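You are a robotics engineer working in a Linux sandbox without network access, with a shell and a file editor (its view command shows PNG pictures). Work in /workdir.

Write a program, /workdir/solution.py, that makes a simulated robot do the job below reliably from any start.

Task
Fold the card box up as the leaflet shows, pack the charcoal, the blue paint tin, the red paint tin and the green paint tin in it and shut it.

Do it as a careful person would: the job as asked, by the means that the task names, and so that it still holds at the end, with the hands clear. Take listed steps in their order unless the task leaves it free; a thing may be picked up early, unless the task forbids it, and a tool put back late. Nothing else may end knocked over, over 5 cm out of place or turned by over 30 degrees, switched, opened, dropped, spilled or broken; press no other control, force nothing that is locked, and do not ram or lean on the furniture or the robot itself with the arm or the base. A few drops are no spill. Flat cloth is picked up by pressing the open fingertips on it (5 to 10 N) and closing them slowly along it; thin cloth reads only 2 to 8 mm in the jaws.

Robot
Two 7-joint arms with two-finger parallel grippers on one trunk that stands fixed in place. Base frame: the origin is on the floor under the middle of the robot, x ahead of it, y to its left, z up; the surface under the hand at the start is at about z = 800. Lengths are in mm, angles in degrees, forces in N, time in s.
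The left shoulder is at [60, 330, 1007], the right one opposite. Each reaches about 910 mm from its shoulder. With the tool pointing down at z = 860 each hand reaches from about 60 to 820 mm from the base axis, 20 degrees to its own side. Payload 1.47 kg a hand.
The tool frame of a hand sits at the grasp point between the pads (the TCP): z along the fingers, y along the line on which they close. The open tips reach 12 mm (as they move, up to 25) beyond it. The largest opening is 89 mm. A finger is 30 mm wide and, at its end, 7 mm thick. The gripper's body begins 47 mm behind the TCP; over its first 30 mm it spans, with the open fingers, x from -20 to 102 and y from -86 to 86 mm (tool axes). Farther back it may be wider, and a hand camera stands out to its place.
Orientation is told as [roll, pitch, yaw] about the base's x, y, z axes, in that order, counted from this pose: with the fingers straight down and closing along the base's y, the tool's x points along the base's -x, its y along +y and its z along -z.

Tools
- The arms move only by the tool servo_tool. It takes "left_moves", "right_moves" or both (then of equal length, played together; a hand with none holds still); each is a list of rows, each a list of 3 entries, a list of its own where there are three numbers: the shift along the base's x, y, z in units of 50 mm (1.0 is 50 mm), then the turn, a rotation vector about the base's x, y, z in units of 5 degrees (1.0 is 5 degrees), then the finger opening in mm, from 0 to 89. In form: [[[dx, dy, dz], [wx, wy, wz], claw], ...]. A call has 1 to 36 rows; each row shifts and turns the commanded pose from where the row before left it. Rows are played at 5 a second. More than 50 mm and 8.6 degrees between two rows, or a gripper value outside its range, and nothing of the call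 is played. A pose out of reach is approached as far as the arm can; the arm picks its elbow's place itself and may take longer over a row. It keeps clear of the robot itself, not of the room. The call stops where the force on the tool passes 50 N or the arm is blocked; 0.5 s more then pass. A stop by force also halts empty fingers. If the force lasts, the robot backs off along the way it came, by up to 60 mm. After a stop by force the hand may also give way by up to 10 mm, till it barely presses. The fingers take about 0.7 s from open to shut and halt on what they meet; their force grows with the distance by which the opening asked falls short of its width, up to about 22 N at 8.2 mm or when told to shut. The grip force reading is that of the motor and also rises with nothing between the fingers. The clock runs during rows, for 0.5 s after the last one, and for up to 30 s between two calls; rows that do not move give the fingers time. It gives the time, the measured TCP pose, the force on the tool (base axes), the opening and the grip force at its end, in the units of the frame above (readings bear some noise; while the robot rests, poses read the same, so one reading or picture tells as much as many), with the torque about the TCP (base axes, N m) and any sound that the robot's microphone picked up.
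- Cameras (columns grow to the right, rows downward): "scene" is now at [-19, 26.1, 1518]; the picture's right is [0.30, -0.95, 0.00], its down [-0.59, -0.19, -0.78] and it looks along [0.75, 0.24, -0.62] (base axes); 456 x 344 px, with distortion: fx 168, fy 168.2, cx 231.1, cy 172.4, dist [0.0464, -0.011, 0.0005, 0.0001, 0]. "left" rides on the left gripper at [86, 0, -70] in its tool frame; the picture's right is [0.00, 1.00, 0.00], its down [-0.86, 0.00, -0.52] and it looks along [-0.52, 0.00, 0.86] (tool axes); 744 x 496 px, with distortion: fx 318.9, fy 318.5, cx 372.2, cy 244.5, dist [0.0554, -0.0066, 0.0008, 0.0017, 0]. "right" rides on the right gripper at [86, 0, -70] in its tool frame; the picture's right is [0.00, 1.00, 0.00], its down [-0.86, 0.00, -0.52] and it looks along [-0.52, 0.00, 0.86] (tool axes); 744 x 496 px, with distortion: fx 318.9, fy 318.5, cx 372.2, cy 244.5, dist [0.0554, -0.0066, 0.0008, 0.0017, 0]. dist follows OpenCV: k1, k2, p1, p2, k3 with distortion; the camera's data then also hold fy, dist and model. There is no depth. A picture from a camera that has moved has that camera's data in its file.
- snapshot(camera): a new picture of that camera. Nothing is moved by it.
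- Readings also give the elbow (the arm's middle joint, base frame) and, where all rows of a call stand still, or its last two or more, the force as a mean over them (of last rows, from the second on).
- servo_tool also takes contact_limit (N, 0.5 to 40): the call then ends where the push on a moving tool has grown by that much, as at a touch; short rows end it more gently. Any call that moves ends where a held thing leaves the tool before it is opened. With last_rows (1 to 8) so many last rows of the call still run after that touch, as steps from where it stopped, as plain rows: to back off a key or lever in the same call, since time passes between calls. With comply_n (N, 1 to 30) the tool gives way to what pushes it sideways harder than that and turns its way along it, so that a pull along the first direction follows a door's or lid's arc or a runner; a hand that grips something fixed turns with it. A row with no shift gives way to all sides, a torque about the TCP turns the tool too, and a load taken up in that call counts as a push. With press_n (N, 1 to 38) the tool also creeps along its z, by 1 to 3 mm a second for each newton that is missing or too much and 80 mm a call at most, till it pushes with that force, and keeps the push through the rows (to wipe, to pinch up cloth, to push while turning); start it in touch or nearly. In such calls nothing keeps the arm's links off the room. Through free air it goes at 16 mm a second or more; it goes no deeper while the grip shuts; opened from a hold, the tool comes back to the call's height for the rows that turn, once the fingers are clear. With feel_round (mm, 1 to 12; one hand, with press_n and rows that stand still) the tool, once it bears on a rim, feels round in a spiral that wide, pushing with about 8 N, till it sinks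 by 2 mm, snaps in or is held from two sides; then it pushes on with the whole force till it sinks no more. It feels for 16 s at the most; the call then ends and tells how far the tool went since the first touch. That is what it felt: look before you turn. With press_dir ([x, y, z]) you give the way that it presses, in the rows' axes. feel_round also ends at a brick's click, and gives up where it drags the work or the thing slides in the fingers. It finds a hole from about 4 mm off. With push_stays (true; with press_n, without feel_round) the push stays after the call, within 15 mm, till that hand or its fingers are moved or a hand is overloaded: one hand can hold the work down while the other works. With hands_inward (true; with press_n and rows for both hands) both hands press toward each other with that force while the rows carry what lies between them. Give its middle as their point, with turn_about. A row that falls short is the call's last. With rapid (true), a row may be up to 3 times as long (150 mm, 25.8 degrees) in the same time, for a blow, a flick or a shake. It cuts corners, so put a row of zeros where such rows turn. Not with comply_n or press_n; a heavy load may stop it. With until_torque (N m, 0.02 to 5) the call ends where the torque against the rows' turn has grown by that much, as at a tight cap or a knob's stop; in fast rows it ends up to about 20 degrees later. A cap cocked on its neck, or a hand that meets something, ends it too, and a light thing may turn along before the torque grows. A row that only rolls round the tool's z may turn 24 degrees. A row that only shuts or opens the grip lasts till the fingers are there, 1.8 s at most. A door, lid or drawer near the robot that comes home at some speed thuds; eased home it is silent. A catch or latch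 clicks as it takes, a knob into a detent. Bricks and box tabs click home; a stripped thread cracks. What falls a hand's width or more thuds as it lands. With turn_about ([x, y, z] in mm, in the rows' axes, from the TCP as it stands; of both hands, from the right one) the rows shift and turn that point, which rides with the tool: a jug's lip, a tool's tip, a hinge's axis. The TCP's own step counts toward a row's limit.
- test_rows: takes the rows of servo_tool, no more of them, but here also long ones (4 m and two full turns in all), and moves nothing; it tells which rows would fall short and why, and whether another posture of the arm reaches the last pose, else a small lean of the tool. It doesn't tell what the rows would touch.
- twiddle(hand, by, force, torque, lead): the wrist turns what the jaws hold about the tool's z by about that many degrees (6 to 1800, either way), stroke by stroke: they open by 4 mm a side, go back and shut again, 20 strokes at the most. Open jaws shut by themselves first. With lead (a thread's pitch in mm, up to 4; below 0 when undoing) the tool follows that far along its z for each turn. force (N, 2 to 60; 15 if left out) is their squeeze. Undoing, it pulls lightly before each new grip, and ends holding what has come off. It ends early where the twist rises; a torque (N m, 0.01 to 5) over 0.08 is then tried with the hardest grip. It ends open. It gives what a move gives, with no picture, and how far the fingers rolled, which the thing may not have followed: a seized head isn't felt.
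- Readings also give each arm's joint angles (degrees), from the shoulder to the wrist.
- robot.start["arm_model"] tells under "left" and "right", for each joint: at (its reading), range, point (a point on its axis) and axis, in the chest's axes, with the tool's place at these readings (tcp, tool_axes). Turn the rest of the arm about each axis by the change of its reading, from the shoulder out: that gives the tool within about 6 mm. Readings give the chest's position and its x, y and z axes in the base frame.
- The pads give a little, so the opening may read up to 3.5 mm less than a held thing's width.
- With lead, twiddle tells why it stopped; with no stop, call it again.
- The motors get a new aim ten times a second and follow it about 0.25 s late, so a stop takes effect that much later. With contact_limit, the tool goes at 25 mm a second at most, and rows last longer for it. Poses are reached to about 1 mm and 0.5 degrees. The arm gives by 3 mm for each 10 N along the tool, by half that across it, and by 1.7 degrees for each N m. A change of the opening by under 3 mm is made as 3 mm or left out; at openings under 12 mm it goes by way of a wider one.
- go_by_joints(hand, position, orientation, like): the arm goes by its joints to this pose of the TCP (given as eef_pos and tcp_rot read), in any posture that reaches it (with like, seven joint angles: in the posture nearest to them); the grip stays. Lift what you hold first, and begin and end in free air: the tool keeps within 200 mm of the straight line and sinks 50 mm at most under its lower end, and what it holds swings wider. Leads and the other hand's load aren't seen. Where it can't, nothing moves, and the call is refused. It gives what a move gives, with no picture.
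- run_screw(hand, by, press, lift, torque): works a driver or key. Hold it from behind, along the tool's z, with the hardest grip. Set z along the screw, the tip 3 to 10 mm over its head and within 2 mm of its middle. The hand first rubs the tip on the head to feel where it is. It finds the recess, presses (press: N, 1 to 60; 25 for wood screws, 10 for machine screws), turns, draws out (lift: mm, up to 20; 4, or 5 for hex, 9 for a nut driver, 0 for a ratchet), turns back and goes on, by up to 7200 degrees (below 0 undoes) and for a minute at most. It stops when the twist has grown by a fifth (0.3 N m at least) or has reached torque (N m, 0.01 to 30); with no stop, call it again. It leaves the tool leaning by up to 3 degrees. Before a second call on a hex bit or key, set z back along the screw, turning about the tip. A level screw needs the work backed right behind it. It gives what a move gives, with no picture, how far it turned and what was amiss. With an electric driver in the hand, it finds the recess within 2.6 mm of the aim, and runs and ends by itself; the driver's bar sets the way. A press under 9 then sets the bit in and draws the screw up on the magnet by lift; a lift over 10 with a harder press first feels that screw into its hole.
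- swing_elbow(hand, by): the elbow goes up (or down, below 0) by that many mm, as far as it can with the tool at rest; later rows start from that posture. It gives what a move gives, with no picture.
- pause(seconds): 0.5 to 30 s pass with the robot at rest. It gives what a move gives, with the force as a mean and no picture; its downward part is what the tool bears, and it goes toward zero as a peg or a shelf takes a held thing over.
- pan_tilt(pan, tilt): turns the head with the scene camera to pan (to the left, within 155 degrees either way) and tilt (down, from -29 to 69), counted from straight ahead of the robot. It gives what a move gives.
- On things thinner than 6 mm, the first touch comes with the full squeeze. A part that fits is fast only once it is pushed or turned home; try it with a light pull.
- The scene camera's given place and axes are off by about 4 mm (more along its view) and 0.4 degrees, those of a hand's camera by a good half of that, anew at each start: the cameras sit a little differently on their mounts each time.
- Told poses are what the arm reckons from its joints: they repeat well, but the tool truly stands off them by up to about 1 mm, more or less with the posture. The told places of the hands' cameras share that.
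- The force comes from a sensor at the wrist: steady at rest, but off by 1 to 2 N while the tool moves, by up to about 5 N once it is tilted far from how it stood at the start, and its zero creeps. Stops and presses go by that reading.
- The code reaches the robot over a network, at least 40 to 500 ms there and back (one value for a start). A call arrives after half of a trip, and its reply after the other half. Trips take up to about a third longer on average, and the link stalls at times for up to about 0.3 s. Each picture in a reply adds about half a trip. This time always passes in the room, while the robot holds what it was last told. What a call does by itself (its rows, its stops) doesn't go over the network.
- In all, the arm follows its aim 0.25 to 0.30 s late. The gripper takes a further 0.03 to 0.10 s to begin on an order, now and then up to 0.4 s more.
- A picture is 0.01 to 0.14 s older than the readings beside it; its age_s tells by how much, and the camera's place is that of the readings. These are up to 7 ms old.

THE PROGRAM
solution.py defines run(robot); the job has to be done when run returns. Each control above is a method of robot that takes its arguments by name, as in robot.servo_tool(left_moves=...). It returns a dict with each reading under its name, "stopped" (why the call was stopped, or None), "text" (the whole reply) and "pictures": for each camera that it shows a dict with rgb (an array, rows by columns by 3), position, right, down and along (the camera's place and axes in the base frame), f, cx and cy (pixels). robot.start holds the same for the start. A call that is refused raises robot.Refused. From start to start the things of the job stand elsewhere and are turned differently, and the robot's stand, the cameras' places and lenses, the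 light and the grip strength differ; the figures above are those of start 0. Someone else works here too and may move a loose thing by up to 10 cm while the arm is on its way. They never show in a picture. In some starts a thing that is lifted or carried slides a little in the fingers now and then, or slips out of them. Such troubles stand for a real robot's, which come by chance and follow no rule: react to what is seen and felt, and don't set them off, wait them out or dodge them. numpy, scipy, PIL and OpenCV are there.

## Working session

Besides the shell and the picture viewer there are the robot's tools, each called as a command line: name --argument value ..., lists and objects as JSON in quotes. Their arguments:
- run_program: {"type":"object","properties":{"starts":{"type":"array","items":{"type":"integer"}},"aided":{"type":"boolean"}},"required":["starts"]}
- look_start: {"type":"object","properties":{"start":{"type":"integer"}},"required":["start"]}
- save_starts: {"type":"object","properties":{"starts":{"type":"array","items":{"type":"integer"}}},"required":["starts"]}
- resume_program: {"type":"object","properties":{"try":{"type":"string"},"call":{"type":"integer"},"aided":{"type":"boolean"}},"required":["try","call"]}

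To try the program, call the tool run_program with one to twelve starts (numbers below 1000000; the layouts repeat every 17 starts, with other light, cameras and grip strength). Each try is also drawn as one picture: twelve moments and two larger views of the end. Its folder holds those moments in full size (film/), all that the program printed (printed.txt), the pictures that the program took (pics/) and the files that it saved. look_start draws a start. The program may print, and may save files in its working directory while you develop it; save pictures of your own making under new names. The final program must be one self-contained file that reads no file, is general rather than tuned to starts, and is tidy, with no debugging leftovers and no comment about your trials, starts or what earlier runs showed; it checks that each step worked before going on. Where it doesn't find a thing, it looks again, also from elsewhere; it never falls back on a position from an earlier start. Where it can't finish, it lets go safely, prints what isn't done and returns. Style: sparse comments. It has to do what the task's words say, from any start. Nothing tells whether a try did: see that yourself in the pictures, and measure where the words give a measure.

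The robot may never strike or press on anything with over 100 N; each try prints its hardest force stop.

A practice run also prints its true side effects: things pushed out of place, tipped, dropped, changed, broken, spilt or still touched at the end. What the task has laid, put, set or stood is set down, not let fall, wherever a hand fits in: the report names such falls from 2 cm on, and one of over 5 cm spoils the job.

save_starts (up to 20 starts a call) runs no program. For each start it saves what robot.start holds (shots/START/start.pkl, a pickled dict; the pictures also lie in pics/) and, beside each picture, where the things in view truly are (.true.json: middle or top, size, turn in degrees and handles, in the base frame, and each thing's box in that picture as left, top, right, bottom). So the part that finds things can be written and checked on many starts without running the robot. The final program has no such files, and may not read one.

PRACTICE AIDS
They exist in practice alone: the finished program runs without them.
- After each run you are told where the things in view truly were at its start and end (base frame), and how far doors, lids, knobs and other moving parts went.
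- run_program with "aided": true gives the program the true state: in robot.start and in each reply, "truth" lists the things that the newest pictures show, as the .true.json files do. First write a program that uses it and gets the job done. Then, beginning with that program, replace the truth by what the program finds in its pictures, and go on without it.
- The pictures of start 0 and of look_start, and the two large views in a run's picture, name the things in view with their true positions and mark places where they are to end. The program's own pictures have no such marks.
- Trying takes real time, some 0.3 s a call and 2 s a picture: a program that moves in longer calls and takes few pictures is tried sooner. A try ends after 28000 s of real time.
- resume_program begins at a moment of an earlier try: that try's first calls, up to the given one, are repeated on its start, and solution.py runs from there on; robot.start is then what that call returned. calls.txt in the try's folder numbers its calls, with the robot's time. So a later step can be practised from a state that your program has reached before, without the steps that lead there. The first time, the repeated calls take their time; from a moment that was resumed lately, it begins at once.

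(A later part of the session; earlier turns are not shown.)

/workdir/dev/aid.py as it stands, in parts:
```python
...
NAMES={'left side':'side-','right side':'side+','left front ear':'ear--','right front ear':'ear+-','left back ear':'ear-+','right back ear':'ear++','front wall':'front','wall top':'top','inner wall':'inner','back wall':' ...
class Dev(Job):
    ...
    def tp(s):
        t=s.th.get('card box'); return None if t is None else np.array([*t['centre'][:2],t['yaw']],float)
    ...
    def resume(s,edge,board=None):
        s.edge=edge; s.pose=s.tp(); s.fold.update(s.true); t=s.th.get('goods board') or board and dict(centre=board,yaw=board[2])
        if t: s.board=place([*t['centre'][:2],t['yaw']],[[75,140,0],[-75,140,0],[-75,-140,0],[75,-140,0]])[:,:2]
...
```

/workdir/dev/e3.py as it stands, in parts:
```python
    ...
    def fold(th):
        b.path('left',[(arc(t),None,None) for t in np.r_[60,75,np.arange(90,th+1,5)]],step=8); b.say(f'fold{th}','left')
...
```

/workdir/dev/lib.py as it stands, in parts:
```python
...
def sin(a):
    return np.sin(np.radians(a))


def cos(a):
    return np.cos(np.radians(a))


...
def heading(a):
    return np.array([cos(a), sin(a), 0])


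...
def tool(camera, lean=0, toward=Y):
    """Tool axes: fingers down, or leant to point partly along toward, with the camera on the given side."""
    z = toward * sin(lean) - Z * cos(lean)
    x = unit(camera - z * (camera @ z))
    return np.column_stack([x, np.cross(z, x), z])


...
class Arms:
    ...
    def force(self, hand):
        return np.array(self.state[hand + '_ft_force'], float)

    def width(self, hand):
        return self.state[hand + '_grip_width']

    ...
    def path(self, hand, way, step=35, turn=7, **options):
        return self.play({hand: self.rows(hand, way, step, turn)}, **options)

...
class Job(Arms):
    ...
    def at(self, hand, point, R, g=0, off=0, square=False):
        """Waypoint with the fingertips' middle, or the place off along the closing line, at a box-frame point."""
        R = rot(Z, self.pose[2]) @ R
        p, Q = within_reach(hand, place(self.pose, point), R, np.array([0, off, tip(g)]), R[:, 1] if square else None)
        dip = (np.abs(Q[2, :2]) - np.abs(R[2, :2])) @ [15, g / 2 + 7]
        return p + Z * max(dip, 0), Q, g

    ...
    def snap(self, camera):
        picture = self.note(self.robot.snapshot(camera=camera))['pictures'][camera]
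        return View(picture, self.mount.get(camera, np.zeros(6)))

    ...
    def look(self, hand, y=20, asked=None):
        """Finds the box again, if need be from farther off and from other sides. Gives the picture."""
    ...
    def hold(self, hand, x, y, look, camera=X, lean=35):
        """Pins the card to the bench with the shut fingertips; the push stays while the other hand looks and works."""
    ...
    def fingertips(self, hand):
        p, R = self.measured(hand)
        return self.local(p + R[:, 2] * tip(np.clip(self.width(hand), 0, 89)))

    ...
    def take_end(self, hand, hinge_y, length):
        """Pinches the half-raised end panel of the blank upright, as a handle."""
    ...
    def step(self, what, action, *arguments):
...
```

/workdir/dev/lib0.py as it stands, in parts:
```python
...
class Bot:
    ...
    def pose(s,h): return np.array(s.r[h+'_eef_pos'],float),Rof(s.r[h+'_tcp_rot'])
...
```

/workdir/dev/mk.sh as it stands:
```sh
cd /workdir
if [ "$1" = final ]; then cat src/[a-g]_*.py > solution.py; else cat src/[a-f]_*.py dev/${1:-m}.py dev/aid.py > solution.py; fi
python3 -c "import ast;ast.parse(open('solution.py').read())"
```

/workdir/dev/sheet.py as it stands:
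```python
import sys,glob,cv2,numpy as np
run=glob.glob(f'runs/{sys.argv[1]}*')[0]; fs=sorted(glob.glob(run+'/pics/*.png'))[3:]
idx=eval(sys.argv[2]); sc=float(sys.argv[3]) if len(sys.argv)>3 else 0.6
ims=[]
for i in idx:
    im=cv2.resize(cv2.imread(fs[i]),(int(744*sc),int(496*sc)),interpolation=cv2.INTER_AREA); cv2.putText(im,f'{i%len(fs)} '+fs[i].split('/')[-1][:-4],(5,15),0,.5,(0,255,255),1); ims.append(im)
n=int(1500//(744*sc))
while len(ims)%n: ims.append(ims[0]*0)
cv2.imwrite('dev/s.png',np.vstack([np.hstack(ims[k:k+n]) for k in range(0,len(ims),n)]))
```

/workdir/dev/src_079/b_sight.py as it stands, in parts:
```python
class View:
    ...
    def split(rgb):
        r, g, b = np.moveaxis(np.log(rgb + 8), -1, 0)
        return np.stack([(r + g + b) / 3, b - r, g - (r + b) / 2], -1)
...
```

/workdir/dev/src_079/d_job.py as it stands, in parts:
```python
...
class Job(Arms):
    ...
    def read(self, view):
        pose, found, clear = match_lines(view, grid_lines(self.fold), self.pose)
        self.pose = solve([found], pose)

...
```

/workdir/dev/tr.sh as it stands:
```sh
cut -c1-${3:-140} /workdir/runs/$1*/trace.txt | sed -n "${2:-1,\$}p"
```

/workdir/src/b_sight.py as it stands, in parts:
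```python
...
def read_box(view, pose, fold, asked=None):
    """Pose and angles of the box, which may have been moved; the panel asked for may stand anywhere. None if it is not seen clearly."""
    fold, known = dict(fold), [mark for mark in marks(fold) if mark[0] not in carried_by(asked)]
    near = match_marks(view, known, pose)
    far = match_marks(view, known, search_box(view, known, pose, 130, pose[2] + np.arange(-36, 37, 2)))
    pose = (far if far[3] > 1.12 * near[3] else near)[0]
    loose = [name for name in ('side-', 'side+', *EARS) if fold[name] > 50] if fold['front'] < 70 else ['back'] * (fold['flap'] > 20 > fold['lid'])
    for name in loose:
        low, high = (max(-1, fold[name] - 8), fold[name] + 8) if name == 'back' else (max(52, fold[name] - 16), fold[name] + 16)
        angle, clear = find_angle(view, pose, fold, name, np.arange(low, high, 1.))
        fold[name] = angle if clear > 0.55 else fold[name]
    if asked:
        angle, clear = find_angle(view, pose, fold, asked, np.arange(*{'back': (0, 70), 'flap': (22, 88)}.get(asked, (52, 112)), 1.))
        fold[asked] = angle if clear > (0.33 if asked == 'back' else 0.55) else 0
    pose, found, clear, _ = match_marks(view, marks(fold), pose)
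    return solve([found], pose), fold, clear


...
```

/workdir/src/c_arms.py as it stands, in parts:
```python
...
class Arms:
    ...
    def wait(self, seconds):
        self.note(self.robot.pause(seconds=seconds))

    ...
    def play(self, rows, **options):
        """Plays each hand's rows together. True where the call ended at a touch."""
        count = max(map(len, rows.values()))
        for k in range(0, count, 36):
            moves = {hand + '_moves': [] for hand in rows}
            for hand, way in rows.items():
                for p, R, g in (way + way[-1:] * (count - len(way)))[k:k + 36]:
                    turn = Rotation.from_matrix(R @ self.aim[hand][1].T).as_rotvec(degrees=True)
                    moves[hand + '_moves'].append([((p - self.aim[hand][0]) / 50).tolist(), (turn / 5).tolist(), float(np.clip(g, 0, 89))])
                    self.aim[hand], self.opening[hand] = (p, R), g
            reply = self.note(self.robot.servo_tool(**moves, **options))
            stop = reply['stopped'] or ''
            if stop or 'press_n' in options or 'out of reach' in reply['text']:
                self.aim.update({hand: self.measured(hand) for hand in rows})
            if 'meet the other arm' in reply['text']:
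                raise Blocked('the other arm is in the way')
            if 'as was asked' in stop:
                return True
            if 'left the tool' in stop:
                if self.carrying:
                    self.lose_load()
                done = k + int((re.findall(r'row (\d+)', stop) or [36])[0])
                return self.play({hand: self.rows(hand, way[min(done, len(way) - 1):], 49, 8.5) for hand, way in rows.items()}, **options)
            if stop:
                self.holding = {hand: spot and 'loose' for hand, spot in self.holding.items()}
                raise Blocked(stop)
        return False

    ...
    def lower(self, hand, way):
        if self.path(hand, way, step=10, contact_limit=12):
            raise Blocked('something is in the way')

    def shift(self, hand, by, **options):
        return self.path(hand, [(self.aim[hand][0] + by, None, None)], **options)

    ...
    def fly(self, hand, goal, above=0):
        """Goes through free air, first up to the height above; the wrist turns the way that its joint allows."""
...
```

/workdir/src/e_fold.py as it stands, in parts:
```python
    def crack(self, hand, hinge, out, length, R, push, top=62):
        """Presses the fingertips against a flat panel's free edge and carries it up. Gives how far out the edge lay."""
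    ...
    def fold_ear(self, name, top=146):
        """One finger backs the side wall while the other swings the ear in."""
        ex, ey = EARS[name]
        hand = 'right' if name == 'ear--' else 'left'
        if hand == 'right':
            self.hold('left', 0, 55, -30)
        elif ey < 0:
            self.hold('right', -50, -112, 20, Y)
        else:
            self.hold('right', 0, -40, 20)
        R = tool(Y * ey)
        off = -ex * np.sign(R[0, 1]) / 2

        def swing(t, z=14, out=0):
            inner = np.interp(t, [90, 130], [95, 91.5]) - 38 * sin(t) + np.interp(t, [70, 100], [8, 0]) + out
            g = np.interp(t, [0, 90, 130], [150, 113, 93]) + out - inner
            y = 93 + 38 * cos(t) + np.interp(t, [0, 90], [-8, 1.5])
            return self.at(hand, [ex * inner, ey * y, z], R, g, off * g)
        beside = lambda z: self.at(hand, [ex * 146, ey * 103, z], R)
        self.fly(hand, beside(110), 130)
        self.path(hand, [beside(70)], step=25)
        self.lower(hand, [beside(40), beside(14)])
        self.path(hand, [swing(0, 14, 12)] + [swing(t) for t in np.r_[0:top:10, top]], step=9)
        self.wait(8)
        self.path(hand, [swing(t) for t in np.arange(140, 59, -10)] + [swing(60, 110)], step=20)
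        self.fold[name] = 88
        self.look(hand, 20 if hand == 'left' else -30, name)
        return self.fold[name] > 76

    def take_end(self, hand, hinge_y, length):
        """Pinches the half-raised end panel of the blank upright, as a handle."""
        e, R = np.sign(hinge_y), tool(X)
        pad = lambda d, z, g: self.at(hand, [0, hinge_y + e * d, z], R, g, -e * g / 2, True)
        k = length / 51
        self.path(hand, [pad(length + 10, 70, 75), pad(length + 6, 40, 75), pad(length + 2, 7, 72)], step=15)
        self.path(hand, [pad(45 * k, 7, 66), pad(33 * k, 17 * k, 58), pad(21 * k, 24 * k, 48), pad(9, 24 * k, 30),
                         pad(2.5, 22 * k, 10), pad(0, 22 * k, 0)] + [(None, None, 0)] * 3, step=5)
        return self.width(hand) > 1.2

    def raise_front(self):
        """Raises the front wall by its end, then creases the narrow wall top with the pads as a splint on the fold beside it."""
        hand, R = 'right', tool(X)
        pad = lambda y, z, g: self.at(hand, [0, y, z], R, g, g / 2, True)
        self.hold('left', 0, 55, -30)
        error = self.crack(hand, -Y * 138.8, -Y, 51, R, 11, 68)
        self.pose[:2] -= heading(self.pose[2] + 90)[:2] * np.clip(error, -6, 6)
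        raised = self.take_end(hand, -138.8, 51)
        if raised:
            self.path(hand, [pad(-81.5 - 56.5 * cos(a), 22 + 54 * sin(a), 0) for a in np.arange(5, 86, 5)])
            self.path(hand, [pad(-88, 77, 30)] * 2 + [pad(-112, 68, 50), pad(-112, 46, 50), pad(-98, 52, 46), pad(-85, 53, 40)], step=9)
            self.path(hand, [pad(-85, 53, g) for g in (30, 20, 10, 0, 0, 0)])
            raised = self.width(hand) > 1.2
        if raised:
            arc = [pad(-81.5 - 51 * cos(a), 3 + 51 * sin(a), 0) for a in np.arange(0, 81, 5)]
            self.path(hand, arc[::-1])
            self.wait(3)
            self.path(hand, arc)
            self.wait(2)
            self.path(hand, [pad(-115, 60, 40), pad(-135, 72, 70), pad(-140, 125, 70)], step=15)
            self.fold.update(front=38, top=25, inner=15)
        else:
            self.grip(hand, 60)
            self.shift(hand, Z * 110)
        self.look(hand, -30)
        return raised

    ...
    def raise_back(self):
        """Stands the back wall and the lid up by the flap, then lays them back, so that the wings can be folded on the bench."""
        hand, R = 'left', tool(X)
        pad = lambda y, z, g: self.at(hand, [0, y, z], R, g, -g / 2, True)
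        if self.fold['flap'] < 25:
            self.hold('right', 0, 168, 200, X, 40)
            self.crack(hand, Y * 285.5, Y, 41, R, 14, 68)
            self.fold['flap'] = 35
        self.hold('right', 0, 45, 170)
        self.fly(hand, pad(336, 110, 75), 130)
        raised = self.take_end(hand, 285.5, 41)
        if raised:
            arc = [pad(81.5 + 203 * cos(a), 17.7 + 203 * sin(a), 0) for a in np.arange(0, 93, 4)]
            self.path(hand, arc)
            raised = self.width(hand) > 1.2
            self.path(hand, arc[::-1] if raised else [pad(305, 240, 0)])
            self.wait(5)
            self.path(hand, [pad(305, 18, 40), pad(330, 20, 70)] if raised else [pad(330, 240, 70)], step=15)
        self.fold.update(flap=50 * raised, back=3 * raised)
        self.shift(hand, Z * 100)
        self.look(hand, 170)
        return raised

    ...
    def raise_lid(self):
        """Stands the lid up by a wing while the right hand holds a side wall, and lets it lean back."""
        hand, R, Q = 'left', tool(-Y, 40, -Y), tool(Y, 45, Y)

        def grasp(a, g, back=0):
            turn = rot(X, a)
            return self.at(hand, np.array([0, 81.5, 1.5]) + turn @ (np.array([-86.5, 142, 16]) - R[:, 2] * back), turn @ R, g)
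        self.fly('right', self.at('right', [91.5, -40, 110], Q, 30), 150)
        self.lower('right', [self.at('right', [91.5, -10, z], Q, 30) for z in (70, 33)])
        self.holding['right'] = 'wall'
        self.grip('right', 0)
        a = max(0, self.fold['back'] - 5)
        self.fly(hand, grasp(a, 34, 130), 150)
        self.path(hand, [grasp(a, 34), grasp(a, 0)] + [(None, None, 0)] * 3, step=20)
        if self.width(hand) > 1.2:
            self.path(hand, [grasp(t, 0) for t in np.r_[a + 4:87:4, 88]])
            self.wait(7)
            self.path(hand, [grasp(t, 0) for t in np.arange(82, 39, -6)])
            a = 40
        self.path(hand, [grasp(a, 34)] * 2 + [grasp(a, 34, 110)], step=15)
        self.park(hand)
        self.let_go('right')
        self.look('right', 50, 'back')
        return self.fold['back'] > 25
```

```bash
cd /workdir; cat > dev/t1.py <<'E'
TRACE=[]
ZS=[53,51,49]
def main(s):
    s.snap('scene'); s.resume(320); s.pose=np.array([441.7,349.9,-1.5]); s.SHOW=('front','top','inner'); s.holding['left']=(0,55)
    hand, R = 'right', tool(X)
    pad = lambda y, z, g: s.at(hand, [0, y, z], R, g, g / 2, True)
    def st(t):
        s.snap('right'); a={NAMES[n[9:]]:round(x['now']) for n,x in s.now.items() if NAMES.get(n[9:]) in s.SHOW}
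        s.snap('left'); a.update({NAMES[n[9:]]:round(x['now']) for n,x in s.now.items() if NAMES.get(n[9:]) in s.SHOW})
        print(t,[a.get(k) for k in s.SHOW],s.tp(),s.force('right'),s.fingertips('right'),round(s.width('right'),1),s.state['right_gripper_force'])
    print(s.take_end(hand, -138.8, 51)); st('taken')
    s.path(hand, [pad(-81.5 - 56.5 * cos(a), 22 + 54 * sin(a), 0) for a in np.arange(5, 86, 5)]); st('up')
    for z in ZS:
        s.path(hand, [pad(-88, 77, 30)] * 2 + [pad(-112, 68, 50), pad(-112, 46, 50), pad(-98, 52, 46), pad(-85, z, 40)], step=9); st('beside')
        s.path(hand, [pad(-85, z, g) for g in (30, 20, 10, 0, 0, 0)]); st(f'gripped {z}')
        arc = [pad(-81.5 - 51 * cos(a), 3 + 51 * sin(a)+(z-53)*min(1,a/60), 0) for a in np.arange(0, 81, 5)][::-1]
        for k in range(0,15,3):
            s.path(hand,arc[k:k+3]); st(f' a={80-5*(k+2)}')
            if abs(s.force(hand)[1])>22: break
        s.path(hand,arc[:k+3][::-1])
E
sh dev/mk.sh t1
```

```text
(no output)
```

resume_program --try "083_start17" --call 167 --aided true

```text
start 17: the program ran to its end; ended at 483 s after 74 calls; force stops 0; side effects: paint parcel is still touched; picture: runs/084_start17/film.png
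truly, at the start (base frame, mm): card box middle [488.0, 346.0, 801.0], turned -11.0 degrees; charcoal middle [700.0, -52.0, 819.0], turned 57.0 degrees; card box inside top [488.0, 348.0, 803.0], turned -11.0 degrees; blue paint tin middle [518.0, 38.0, 819.0], turned 44.0 degrees; red paint tin middle [610.0, 57.0, 819.0], turned 59.0 degrees; green paint tin middle [618.0, -36.0, 819.0], turned 74.0 degrees; tube tray middle [410.0, -500.0, 815.0], turned 90.0 degrees; paint tube middle [506.0, -543.0, 812.0], turned 84.0 degrees; paint tube middle [554.0, -543.0, 812.0], turned 95.0 degrees; paint tube middle [602.0, -543.0, 812.0], turned 84.0 degrees; paint tube middle [650.0, -543.0, 812.0], turned 96.0 degrees; card box left front ear middle [353.0, 264.0, 801.0], turned to -0.0 degrees (shut 90.0, open 0.0); card box left side middle [373.0, 369.0, 801.0], turned to 0.0 degrees (shut 90.0, open 0.0); card box front wall middle [467.0, 241.0, 801.0], turned to -0.0 degrees (shut 90.0, open 0.0); card box wall top middle [462.0, 213.0, 801.0], turned to -0.0 degrees (shut 90.0, open 0.0); card box inner wall middle [456.0, 185.0, 801.0], turned to -0.0 degrees (shut 90.0, open 0.0)
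truly, at the end (base frame, mm): card box middle [442.0, 351.0, 801.0], turned -1.0 degrees; card box inside top [442.0, 353.0, 803.0], turned -1.0 degrees; blue paint tin middle [518.0, 38.0, 819.0], turned 44.0 degrees; card box back wall middle [444.0, 458.0, 801.0], turned to 0.0 degrees (shut 90.0, open 0.0); card box right back ear middle [507.0, 429.0, 827.0], turned to 87.1 degrees (shut 90.0, open 0.0); card box inner wall middle [439.0, 205.0, 837.0], turned to 59.2 degrees (shut 90.0, open 0.0); card box left back ear middle [380.0, 432.0, 827.0], turned to 86.8 degrees (shut 90.0, open 0.0); card box front wall middle [440.0, 244.0, 806.0], turned to 11.2 degrees (shut 90.0, open 0.0); card box wall top middle [440.0, 216.0, 812.0], turned to 1.5 degrees (shut 90.0, open 0.0); card box left front ear middle [378.0, 273.0, 827.0], turned to 87.9 degrees (shut 90.0, open 0.0); card box right front ear middle [503.0, 271.0, 827.0], turned to 88.2 degrees (shut 90.0, open 0.0); card box right side middle [534.0, 349.0, 827.0], turned to 89.3 degrees (shut 90.0, open 0.0); card box left side middle [350.0, 353.0, 827.0], turned to 89.5 degrees (shut 90.0, open 0.0); card box lid middle [446.0, 560.0, 802.0], turned to -0.0 degrees (shut 90.0, open 0.0); card box left lid wing middle [340.0, 565.0, 802.0], turned to 0.1 degrees (shut 90.0, open 0.0); card box lid flap middle [448.0, 658.0, 802.0], turned to 0.0 degrees (shut 90.0, open 0.0)
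truly, parts that move: card box left front ear turns from 90 (shut) to 0 (open) degrees: -0 at the start, -68.1 to 148.5 on the way, 87.9 at the end; card box left side turns from 90 (shut) to 0 (open) degrees: 0 at the start, 0 to 157.6 on the way, 89.5 at the end; card box front wall turns from 90 (shut) to 0 (open) degrees: -0 at the start, -0.1 to 81.9 on the way, 11.2 at the end; card box wall top turns from 90 (shut) to 0 (open) degrees: -0 at the start, -0.3 to 14.8 on the way, 1.5 at the end; card box inner wall turns from 90 (shut) to 0 (open) degrees: -0 at the start, -0 to 130.3 on the way, 59.2 at the end; card box left back ear turns from 90 (shut) to 0 (open) degrees: 0 at the start, -68 to 147.4 on the way, 86.8 at the end; card box back wall turns from 90 (shut) to 0 (open) degrees: -0 at the start, -0 to -0 on the way, 0 at the end; card box right side turns from 90 (shut) to 0 (open) degrees: 0 at the start, 0 to 151.3 on the way, 89.3 at the end
```

```bash
cd /workdir; sh dev/tr.sh 084 '1,$' 170
```

```text
True
taken [0, 13, 77] [442. 350.  -1.] [ 2.1 -1.7  2.3] [   1.2 -138.8   22.7] 3.3 25.1
up [82, 0, 9] [442. 350.  -1.] [ 2.3 -3.2  1.9] [  0.5 -88.9  78.2] 3.3 24.9
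beside [76, 13, 66] [442. 350.  -1.] [-0.9 -3.3 12. ] [  1.  -65.6  65.6] 40.8 2.6
gripped 53 [50, 15, 78] [442. 350.  -1.] [-2.5 -8.  13.2] [  0.4 -87.9  62.4] 21.9 25.5
 a=70 [32, 14, 87] [442. 350.  -1.] [-3.6 -9.3  8.8] [   0.1 -102.3   54.6] 15.9 26.1
 a=55 [16, 13, 92] [442. 351.  -1.] [-2.6 -9.2  5.9] [   0.1 -114.8   46. ] 11.1 27.9
 a=40 [0, 12, 96] [442. 351.  -1.] [-2.4 -8.9  3.5] [   0.1 -125.    34.8] 7.2 28.3
 a=25 [0, 4, 100] [442. 351.  -1.] [-2.9 -7.3 15.7] [  -0.  -128.4   34.6] 6.3 27.0
 a=10 [0, 0, 103] [442. 351.  -1.] [-3.9 -6.6 30. ] [   0.2 -129.    34.3] 6.0 26.4
beside [37, 11, 113] [442. 351.  -1.] [-0.6 -1.5  2.7] [  0.1 -65.7  55.4] 40.5 0.9
gripped 51 [29, 11, 117] [442. 351.  -1.] [ 0.9 -1.3  1.5] [  0.4 -85.2  52.8] 0.0 20.3
 a=70 [14, 10, 117] [442. 351.  -1.] [-0.7 -0.8  2.1] [  0.3 -99.1  49.2] 0.0 20.6
 a=55 [8, 10, 118] [442. 351.  -1.] [ 0.  -0.8  2.2] [   0.4 -110.9   43.7] 0.0 20.8
 a=40 [0, 9, 119] [442. 351.  -1.] [ 0.4 -0.2  2.7] [   0.7 -120.8   35.3] 0.0 20.1
 a=25 [0, 5, 122] [442. 351.  -1.] [ 1.5  6.2 12.8] [   0.8 -122.    35.4] 0.0 20.7
 a=10 [0, 8, 130] [442. 351.  -1.] [ 0.  -2.9  4.4] [   1.  -133.2   13.4] 0.0 20.8
beside [19, 4, 74] [442. 351.  -1.] [ 0.3 -0.3  0.1] [  1.1 -65.   52.4] 39.6 0.2
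gripped 49 [19, 4, 74] [442. 351.  -1.] [ 0.1 -0.2  0.1] [  1.  -85.1  50. ] 0.0 21.3
 a=70 [19, 4, 74] [442. 351.  -1.] [ 0.3 -0.7 -0.3] [  1.  -98.6  46.7] 0.0 21.1
 a=55 [19, 4, 74] [442. 351.  -1.] [-0.1 -0.5  0. ] [   0.9 -110.5   41.1] 0.0 21.5
 a=40 [17, 3, 69] [442. 351.  -1.] [ 0.  -0.3 -0.2] [   0.8 -120.8   32.9] 0.0 21.4
 a=25 [8, 3, 64] [442. 351.  -1.] [-0.2  0.1  0.2] [   0.6 -128.    22.7] 0.0 21.2
 a=10 [0, 2, 59] [442. 351.  -1.] [-0.5  0.4  1. ] [   1.4 -132.2   11.2] 0.0 20.9
```

```bash
cd /workdir
python3 - <<'E'
def sub(f,a,b):
    s=open(f).read(); assert s.count(a)==1,(f,a,s.count(a)); open(f,'w').write(s.replace(a,b))
sub('src/e_fold.py',"""        self.hold('left', 0, 55, -30)
        error = self.crack(hand, -Y * 138.8, -Y, 51, R, 11, 68)
""","""        self.hold('left', 0, 55, -30)
        if self.fold['inner']:
            self.flatten_front()
        self.fold.update(front=30, top=15, inner=15)
        error = self.crack(hand, -Y * 138.8, -Y, 51, R, 11, 68)
""")
sub('src/e_fold.py',"""for a in np.arange(5, 86, 5)])
            self.path(hand, [pad(-88, 77, 30)]""","""for a in np.arange(5, 86, 5)])
            self.wait(6)
            self.path(hand, [pad(-88, 77, 30)]""")
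sub('src/e_fold.py',"""            self.path(hand, [pad(-85, 53, g) for g in (30, 20, 10, 0, 0, 0)])
            raised = self.width(hand) > 1.2
""","""            self.path(hand, [pad(-85, 53, g) for g in (30, 20, 10, 0, 0, 0)])
            raised = 1.2 < self.width(hand) < 8
""")
sub('src/e_fold.py',"""    def raise_front(self):
""","""    def flatten_front(self):
        \"\"\"Strokes the front panels flat again from inside the box, for a fresh start.\"\"\"
        hand = 'right'
        spot = lambda y, z: self.at(hand, [0, y, z], tool(X), 0, 0, True)
        self.fly(hand, spot(-40, 110), 140)
        self.lower(hand, [spot(-40, 30)])
        self.path(hand, [spot(y, z) for y, z in ((-75, 30), (-95, 22), (-108, 4), (-122, 4), (-130, 25), (-155, 22), (-172, 3))], step=6)
        self.wait(8)
        self.shift(hand, Z * 100)
        self.fold.update(front=0, top=0, inner=0)
        self.look(hand, -30)

    def raise_front(self):
""")
sub('src/e_fold.py',"np.r_[a + 4:87:4, 88]])","np.arange(a + 4, 81, 4)])")
sub('src/e_fold.py',"np.arange(82, 39, -6)])","np.arange(76, 39, -6)])")
sub('src/c_arms.py',"""            if 'meet the other arm' in reply['text']:
""","""            if any(float(gap) > 10 for gap in re.findall(r'other arm; short by ([\\d.]+)', reply['text'])):
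""")
sub('src/b_sight.py',"{'back': (0, 70),","{'back': (0, 50),")
E
cat > dev/t1.py <<'E'
TRACE='flatten_front crack take_end raise_front roll_front'.split()
def main(s):
    s.snap('scene'); s.resume(320,(610,0,59)); s.SHOW=('front','top','inner'); s.fold.update(front=30,top=15,inner=15)
    s.step('a',s.raise_front); s.step('b',s.roll_front)
E
sh dev/mk.sh t1; python3 dev/ls.py 083_start31 | tail -22 | cut -c1-60; grep -n "see \|pack" runs/083_start31/trace.txt | cut -c1-120
```

```text
31 304 l [525. 135.  -1.] 
32 312 l [525. 135.  -1.] 
33 317 r [523. 132.  -1.] 
34 326 r [480.  99.   0.] 
35 340 r [480. 100.   0.] 
36 342 r [480. 100.   0.] 
37 344 r [480. 100.   0.] 
38 355 r [480. 100.   0.] 
39 357 r [480. 100.   0.] 
40 359 r [480. 100.   0.] 
41 361 r [480. 100.   0.] 
42 363 r [480. 100.   0.] 
43 365 r [480. 100.   0.] 
44 367 r [480. 100.   0.] 
45 380 r [480. 100.   0.] 
46 382 r [480. 100.   0.] 
47 391 l [480. 100.   0.] 
48 394 r [480. 100.   0.] 
49 406 r [480. 100.   0.] 
50 408 r [480. 100.   0.] 
51 420 r [480. 100.   0.] 
52 444 l [481. 101.  -1.] 
39:      see charcoal (array([223.7, -92.1,  19. ]), True, True, 0.5) [-0.7 -0.6  0. ] 0
40:      see charcoal (array([224.7, -92.1,  19. ]), True, True, 0.4) [ 0.2 -0.6  0. ] 0
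42:      see charcoal (array([-1.6, 42.8, 13. ]), True, True, 0.7) [0.1 0.5 0. ] 0
43:355  880s pack charcoal [480. 100.   0.] err [ 0.1 -0.4 -0.8] 
44:      see blue None None 0
45:      see blue None None 0
46:      see blue None None 0
47:      see blue None None 0
48:      see blue (array([ 105.9, -258.6,   19.5]), True, True, 0.5) [-0.5 -0.4  0.5] 0
49:      see blue (array([ 106.8, -258.4,   19.5]), True, True, 0.3) [ 0.3 -0.3  0.5] 0
51:      see blue (array([ 52.6, -20.6,  13.5]), True, True, 0.5) [ 0.5 -0.6  0.5] 0
52:380  925s pack blue [480. 100.   0.] err [ 0.3 -1.3 -0.9] 
53:      see red (array([ 101. , -163.9,   19.5]), True, True, 0.3) [-0.2 -0.7  0.5] 0
55:pack the red paint tin: it slipped from the fingers
56:      see red (array([  97.8, -158. ,   19.5]), True, True, 0.3) [ 0.9 -0.5  0.5] 0
58:      see red (array([  0.4, -22.3,  13.5]), True, True, 0.6) [ 0.  -0.6  0.5] 0
59:406  978s pack red [480. 100.   0.] err [-0.1 -1.3 -0.7] 
60:      see green (array([ 194.4, -170.5,   19.5]), True, True, 0.3) [ 0.2 -0.3  0.5] 0
62:      see green (array([-54.4, -23.2,  13.5]), True, True, 0.9) [-0.7 -1.3  0.5] 0
63:420 1007s pack green [480. 100.   0.] err [ 0.1 -1.  -0.9] 
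```

resume_program --try "083_start17" --call 180 --aided true

```text
start 17: the program ran to its end; ended at 698 s after 112 calls; force stops 0; side effects: paint parcel is still touched; picture: runs/085_start17/film.png
truly, at the start (base frame, mm): card box middle [488.0, 346.0, 801.0], turned -11.0 degrees; charcoal middle [700.0, -52.0, 819.0], turned 57.0 degrees; card box inside top [488.0, 348.0, 803.0], turned -11.0 degrees; blue paint tin middle [518.0, 38.0, 819.0], turned 44.0 degrees; red paint tin middle [610.0, 57.0, 819.0], turned 59.0 degrees; green paint tin middle [618.0, -36.0, 819.0], turned 74.0 degrees; tube tray middle [410.0, -500.0, 815.0], turned 90.0 degrees; paint tube middle [506.0, -543.0, 812.0], turned 84.0 degrees; paint tube middle [554.0, -543.0, 812.0], turned 95.0 degrees; paint tube middle [602.0, -543.0, 812.0], turned 84.0 degrees; paint tube middle [650.0, -543.0, 812.0], turned 96.0 degrees; card box left front ear middle [353.0, 264.0, 801.0], turned to -0.0 degrees (shut 90.0, open 0.0); card box left side middle [373.0, 369.0, 801.0], turned to 0.0 degrees (shut 90.0, open 0.0); card box front wall middle [467.0, 241.0, 801.0], turned to -0.0 degrees (shut 90.0, open 0.0); card box wall top middle [462.0, 213.0, 801.0], turned to -0.0 degrees (shut 90.0, open 0.0); card box inner wall middle [456.0, 185.0, 801.0], turned to -0.0 degrees (shut 90.0, open 0.0)
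truly, at the end (base frame, mm): card box middle [444.0, 362.0, 801.0], turned -1.0 degrees; charcoal middle [700.0, -52.0, 819.0], turned 57.0 degrees; card box inside top [444.0, 364.0, 803.0], turned -1.0 degrees; blue paint tin middle [518.0, 38.0, 819.0], turned 44.0 degrees; red paint tin middle [610.0, 57.0, 819.0], turned 59.0 degrees; green paint tin middle [618.0, -36.0, 819.0], turned 74.0 degrees; card box back wall middle [446.0, 469.0, 801.0], turned to 0.0 degrees (shut 90.0, open 0.0); card box left back ear middle [381.0, 443.0, 828.0], turned to 86.7 degrees (shut 90.0, open 0.0); card box right back ear middle [509.0, 440.0, 828.0], turned to 87.0 degrees (shut 90.0, open 0.0); card box left side middle [351.0, 364.0, 827.0], turned to 88.2 degrees (shut 90.0, open 0.0); card box right side middle [536.0, 360.0, 827.0], turned to 87.8 degrees (shut 90.0, open 0.0); card box lid middle [448.0, 571.0, 801.0], turned to -0.0 degrees (shut 90.0, open 0.0); card box left front ear middle [379.0, 284.0, 828.0], turned to 87.7 degrees (shut 90.0, open 0.0); card box right front ear middle [505.0, 281.0, 828.0], turned to 88.0 degrees (shut 90.0, open 0.0); card box front wall middle [441.0, 256.0, 810.0], turned to 18.4 degrees (shut 90.0, open 0.0); card box left lid wing middle [341.0, 577.0, 802.0], turned to 0.1 degrees (shut 90.0, open 0.0)
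truly, parts that move: card box left front ear turns from 90 (shut) to 0 (open) degrees: -0 at the start, -0 to 89.1 on the way, 87.7 at the end; card box left side turns from 90 (shut) to 0 (open) degrees: 0 at the start, 0 to 88.3 on the way, 88.2 at the end; card box front wall turns from 90 (shut) to 0 (open) degrees: -0 at the start, -0.1 to 83.6 on the way, 18.4 at the end; card box wall top turns from 90 (shut) to 0 (open) degrees: -0 at the start, -1.9 to 14.4 on the way, 3.9 at the end; card box inner wall turns from 90 (shut) to 0 (open) degrees: -0 at the start, -0 to 144.9 on the way, 80.1 at the end; card box back wall turns from 90 (shut) to 0 (open) degrees: 0 at the start, -0.1 to 0 on the way, 0 at the end; card box right back ear turns from 90 (shut) to 0 (open) degrees: 87.2 at the start, 87 to 87.2 on the way, 87 at the end; card box left back ear turns from 90 (shut) to 0 (open) degrees: 86.8 at the start, 86.7 to 86.8 on the way, 86.7 at the end
 80  626s crack right FALSE [444. 362.  -1.] err [ 0.7  1.9 -0.1] inner=38 top=4
 82  632s take_end right FALSE [444. 362.  -1.] err [ 0.7  1.9 -0.1] front=2 inner=117 top=7
 86  639s raise_front  FALSE [444. 362.  -1.] err [ 0.5  2.9 -0.3] front=21 inner=78 top=4
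106  686s crack right FALSE [444. 362.  -1.] err [ 1.2  2.4 -0.1] inner=40 top=4
108  692s take_end right FALSE [444. 362.  -1.] err [ 1.2  2.4 -0.1] front=4 inner=119 top=6
112  697s raise_front  FALSE [444. 362.  -1.] err [ 0.8  3.2 -0. ] front=18 inner=80 top=4
    raise Failed('it did not work')
<run_path>.Failed: it did not work
```

```bash
cd /workdir; sh dev/tr.sh 085 '1,$' 170
```

```text
 15  488s flatten_front  [443. 361.  -1.] err [ 0.6  5.1 -0. ] ear-+=87 ear++=87 side-=88 side+=88 ear--=88 ear+-=88 front=11 inner=20
 28  508s crack right FALSE [443. 361.  -1.] err [ 0.6  5.1 -0. ] inner=37 top=4
 30  515s take_end right FALSE [443. 361.  -1.] err [ 0.6  5.1 -0. ] front=8 inner=120 top=9
 34  520s raise_front  FALSE [443. 361.  -1.] err [ 2.1  3.5 -0.1] front=22 inner=74 top=4
 41  546s flatten_front  [443. 361.  -1.] err [ 1.9  2.6 -0.1] front=11 inner=22 top=1
 54  568s crack right FALSE [443. 362.  -1.] err [ 1.9  1.6 -0.1] inner=37 top=4
 56  574s take_end right FALSE [443. 362.  -1.] err [ 1.9  1.6 -0.1] front=5 inner=115 top=8
 60  578s raise_front  FALSE [443. 362.  -1.] err [ 1.5  3.3 -0. ] front=22 inner=75 top=4
 67  604s flatten_front  [444. 362.  -1.] err [ 0.7  1.9 -0.1] front=11 inner=22 top=1
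 80  626s crack right FALSE [444. 362.  -1.] err [ 0.7  1.9 -0.1] inner=38 top=4
 82  632s take_end right FALSE [444. 362.  -1.] err [ 0.7  1.9 -0.1] front=2 inner=117 top=7
 86  639s raise_front  FALSE [444. 362.  -1.] err [ 0.5  2.9 -0.3] front=21 inner=78 top=4
 93  664s flatten_front  [444. 362.  -1.] err [ 1.2  2.4 -0.1] front=11 inner=22 top=1
106  686s crack right FALSE [444. 362.  -1.] err [ 1.2  2.4 -0.1] inner=40 top=4
108  692s take_end right FALSE [444. 362.  -1.] err [ 1.2  2.4 -0.1] front=4 inner=119 top=6
112  697s raise_front  FALSE [444. 362.  -1.] err [ 0.8  3.2 -0. ] front=18 inner=80 top=4
Traceback (most recent call last):
  File "solution.py", line 1354, in run
    try: main(s)
         ~~~~^^^
  File "solution.py", line 1300, in main
    s.step('a',s.raise_front); s.step('b',s.roll_front)
    ~~~~~~^^^^^^^^^^^^^^^^^^^
  File "solution.py", line 1243, in step
    raise Failed('it did not work')
<run_path>.Failed: it did not work
112  697s end [444. 362.  -1.] err [ 0.8  3.2 -0. ] 
```

```bash
cd /workdir
python3 - <<'E'
def sub(f,a,b):
    s=open(f).read(); assert s.count(a)==1,(f,a,s.count(a)); open(f,'w').write(s.replace(a,b))
sub('src/e_fold.py',"""        if self.fold['inner']:
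            self.flatten_front()
        self.fold.update(front=30, top=15, inner=15)
        error = self.crack(hand, -Y * 138.8, -Y, 51, R, 11, 68)
        self.pose[:2] -= heading(self.pose[2] + 90)[:2] * np.clip(error, -6, 6)
        raised = self.take_end(hand, -138.8, 51)
        if raised:
            self.path(hand, [pad(-81.5 - 56.5 * cos(a), 22 + 54 * sin(a), 0) for a in np.arange(5, 86, 5)])
            self.wait(6)
            self.path(hand, [pad(-88, 77, 30)] * 2 + [pad(-112, 68, 50), pad(-112, 46, 50), pad(-98, 52, 46), pad(-85, 53, 40)], step=9)
            self.path(hand, [pad(-85, 53, g) for g in (30, 20, 10, 0, 0, 0)])
""","""        if self.fold['inner']:
            self.flatten_front()
        self.fold['inner'] = 20
        if not self.fold['front']:
            error = self.crack(hand, -Y * 138.8, -Y, 51, R, 11, 68)
            self.pose[:2] -= heading(self.pose[2] + 90)[:2] * np.clip(error, -6, 6)
        raised = self.take_end(hand, -138.8, 51)
        if raised:
            foot, self.fold['front'] = 22 - self.fold['front'], 30
            self.path(hand, [pad(-81.5 - 56.5 * cos(a), foot + 54 * sin(a), 0) for a in np.arange(0, 86, 5)])
            self.wait(7)
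            self.path(hand, [pad(-87, foot + 54, 30)] * 3 + [pad(-87, 50, 30), pad(-85, 53, 30)], step=5)
            self.path(hand, [pad(-85, 53, g) for g in (20, 10, 0, 0, 0)])
""")
sub('src/e_fold.py',"""        self.fold.update(front=0, top=0, inner=0)
        self.look(hand, -30)
""","""        self.fold['front'] = min(self.fold['front'], 11)
        self.look(hand, -30)
""")
sub('src/e_fold.py',"""        k = length / 51
        self.path(hand, [pad(length + 10, 70, 75),""","""        k = length / 51
        self.fly(hand, pad(length + 10, 110, 75), 110)
        self.path(hand, [pad(length + 10, 70, 75),""")
sub('src/e_fold.py',"""        self.fly(hand, pad(336, 110, 75), 130)
""","")
E
cat > dev/t1.py <<'E'
TRACE='flatten_front crack take_end raise_front roll_front'.split()
def main(s):
    s.snap('scene'); s.resume(320,(610,0,59)); s.SHOW=('front','top','inner'); s.fold.update(front=30,top=15,inner=15)
    old=s.path
    def path(hand,way,*a,**k):
        r=old(hand,way,*a,**k)
        if s.fold['front']==30 and s.holding['left']==(0,55) and hand=='right' and s.fingertips('right')[2]<90 and s.fingertips('right')[1]<-60: s.st('')
        return r
    s.path=path
    s.step('a',s.raise_front); s.path=old; s.step('b',s.roll_front)
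E
sh dev/mk.sh t1; python3 dev/sheet.py 083_start31 "[38,39,40,41,42,43]" 0.66
```

```text
(no output)
```

View /workdir/dev/s.png

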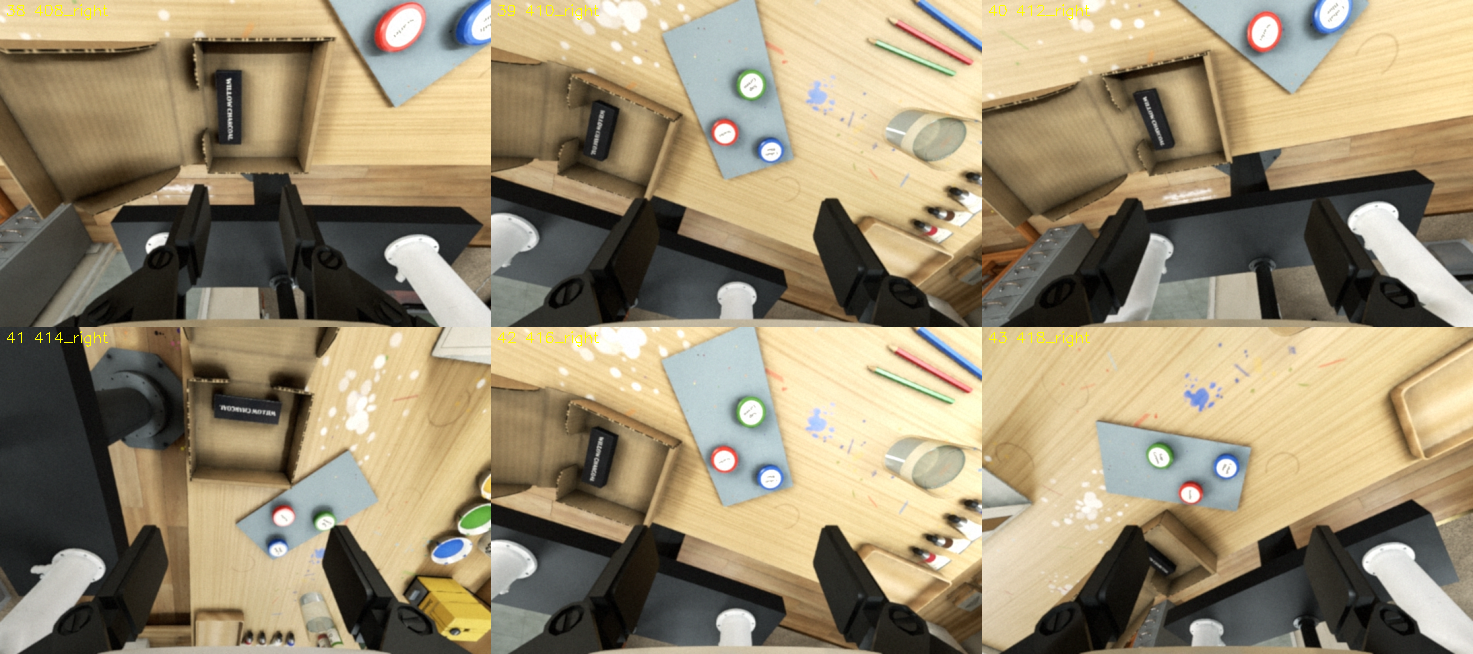

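resume_program --try "083_start17" --call 180 --aided true

```text
start 17: the program ran to its end; ended at 688 s after 112 calls; force stops 0; side effects: paint parcel is still touched; picture: runs/086_start17/film.png
truly, at the start (base frame, mm): card box middle [488.0, 346.0, 801.0], turned -11.0 degrees; charcoal middle [700.0, -52.0, 819.0], turned 57.0 degrees; card box inside top [488.0, 348.0, 803.0], turned -11.0 degrees; blue paint tin middle [518.0, 38.0, 819.0], turned 44.0 degrees; red paint tin middle [610.0, 57.0, 819.0], turned 59.0 degrees; green paint tin middle [618.0, -36.0, 819.0], turned 74.0 degrees; tube tray middle [410.0, -500.0, 815.0], turned 90.0 degrees; paint tube middle [506.0, -543.0, 812.0], turned 84.0 degrees; paint tube middle [554.0, -543.0, 812.0], turned 95.0 degrees; paint tube middle [602.0, -543.0, 812.0], turned 84.0 degrees; paint tube middle [650.0, -543.0, 812.0], turned 96.0 degrees; card box left front ear middle [353.0, 264.0, 801.0], turned to -0.0 degrees (shut 90.0, open 0.0); card box left side middle [373.0, 369.0, 801.0], turned to 0.0 degrees (shut 90.0, open 0.0); card box front wall middle [467.0, 241.0, 801.0], turned to -0.0 degrees (shut 90.0, open 0.0); card box wall top middle [462.0, 213.0, 801.0], turned to -0.0 degrees (shut 90.0, open 0.0); card box inner wall middle [456.0, 185.0, 801.0], turned to -0.0 degrees (shut 90.0, open 0.0)
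truly, at the end (base frame, mm): card box middle [446.0, 364.0, 801.0], turned 0.0 degrees; card box inside top [446.0, 365.0, 803.0], turned 0.0 degrees; blue paint tin middle [518.0, 38.0, 819.0], turned 44.0 degrees; red paint tin middle [610.0, 57.0, 819.0], turned 59.0 degrees; card box back wall middle [446.0, 471.0, 802.0], turned to 0.4 degrees (shut 90.0, open 0.0); card box left back ear middle [383.0, 443.0, 827.0], turned to 86.6 degrees (shut 90.0, open 0.0); card box right back ear middle [509.0, 443.0, 827.0], turned to 87.0 degrees (shut 90.0, open 0.0); card box left side middle [355.0, 363.0, 827.0], turned to 90.5 degrees (shut 90.0, open 0.0); card box right side middle [538.0, 364.0, 827.0], turned to 89.7 degrees (shut 90.0, open 0.0); card box lid middle [446.0, 573.0, 802.0], turned to -0.5 degrees (shut 90.0, open 0.0); card box left front ear middle [384.0, 284.0, 827.0], turned to 87.9 degrees (shut 90.0, open 0.0); card box right front ear middle [509.0, 285.0, 827.0], turned to 88.2 degrees (shut 90.0, open 0.0); card box inner wall middle [446.0, 273.0, 857.0], turned to 76.3 degrees (shut 90.0, open 0.0); card box front wall middle [446.0, 266.0, 822.0], turned to 51.4 degrees (shut 90.0, open 0.0); card box left lid wing middle [339.0, 576.0, 802.0], turned to 0.1 degrees (shut 90.0, open 0.0); card box right lid wing middle [553.0, 576.0, 802.0], turned to 0.0 degrees (shut 90.0, open 0.0)
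truly, parts that move: card box left front ear turns from 90 (shut) to 0 (open) degrees: -0 at the start, -0 to 100.1 on the way, 87.9 at the end; card box left side turns from 90 (shut) to 0 (open) degrees: 0 at the start, 0 to 90.6 on the way, 90.5 at the end; card box front wall turns from 90 (shut) to 0 (open) degrees: -0 at the start, -0 to 90.6 on the way, 51.4 at the end; card box wall top turns from 90 (shut) to 0 (open) degrees: -0 at the start, -2 to 58.3 on the way, 32.4 at the end; card box inner wall turns from 90 (shut) to 0 (open) degrees: -0 at the start, -0.3 to 131.2 on the way, 76.3 at the end; card box lid flap turns from 90 (shut) to 0 (open) degrees: 0 at the start, 0 to 0 on the way, 0 at the end; card box left lid wing turns from 90 (shut) to 0 (open) degrees: 0.1 at the start, 0.1 to 0.1 on the way, 0.1 at the end; card box lid turns from 90 (shut) to 0 (open) degrees: -0 at the start, -0.5 to -0 on the way, -0.5 at the end
 55  573s roll_front  FALSE [444. 363.  -1.] err [-1.8  4.4 -1.1] side-=85 front=17 inner=76 top=27
 74  612s roll_front  FALSE [447. 365.   0.] err [-2.3  0.4 -0.5] side-=90 side+=90 front=51 top=31
 93  650s roll_front  FALSE [447. 364.   0.] err [-3.3 -0.1 -0.6] 
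112  688s roll_front  FALSE [446. 364.   0.] err [-2.   0.4 -0.6] 
    raise Failed('it did not work')
<run_path>.Failed: it did not work
```

```bash
cd /workdir; sh dev/tr.sh 086 '1,40' 150
```

```text
    inner=2 top=-2 front=0 [443. 361.  -1.] [-1.3 -2.7 32.4] [-0.1  1.3  2.8] [  -0.5 -171.7    4.1] 0.0
 16  488s flatten_front  [443. 361.  -1.] err [-1.9  3.6 -0.9] ear-+=87 ear++=87 side-=88 side+=88 ear--=88 ear+-=88 front=11 inner=20
 19  496s take_end right [444. 362.  -1.] err [-2.9  2.6 -0.9] inner=72 top=8
    inner=4 top=2 front=85 [444. 362.  -1.] [-0.9 -1.2 31.9] [ 0.7 -3.4  2.3] [  0.3 -89.1  67.7] 3.3
    inner=32 top=4 front=89 [444. 362.  -1.] [-0.6 -1.1 31.6] [-0.6 -2.3 -1.7] [  0.5 -71.2  56.5] 30.0
    inner=2 top=0 front=88 [444. 362.  -1.] [-0.6 -1.  31.6] [ 0.3 -2.1  1.1] [  0.5 -85.6  56. ] 3.3
    inner=43 top=52 front=-0 [444. 362.  -1.] [-0.1 -0.5 31. ] [ -2.6 -10.8   4.9] [   1.  -137.4    4. ] 5.1
    inner=-0 top=13 front=78 [444. 363.  -1.] [-0.4  0.  31.7] [ 1.6 -4.4  2.8] [  1.  -93.6  54.8] 3.3
 35  532s raise_front  [444. 363.  -1.] err [-1.6  3.4 -1. ] front=35 inner=22 top=23
 55  573s roll_front  FALSE [444. 363.  -1.] err [-1.8  4.4 -1.1] side-=85 front=17 inner=76 top=27
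 74  612s roll_front  FALSE [447. 365.   0.] err [-2.3  0.4 -0.5] side-=90 side+=90 front=51 top=31
 93  650s roll_front  FALSE [447. 364.   0.] err [-3.3 -0.1 -0.6] 
112  688s roll_front  FALSE [446. 364.   0.] err [-2.   0.4 -0.6] 
Traceback (most recent call last):
  File "solution.py", line 1362, in run
    try: main(s)
         ~~~~^^^
  File "solution.py", line 1308, in main
    s.step('a',s.raise_front); s.path=old; s.step('b',s.roll_front)
                                           ~~~~~~^^^^^^^^^^^^^^^^^^
  File "solution.py", line 1245, in step
    raise Failed('it did not work')
<run_path>.Failed: it did not work
112  688s end [446. 364.   0.] err [-2.   0.4 -0.6] 
```

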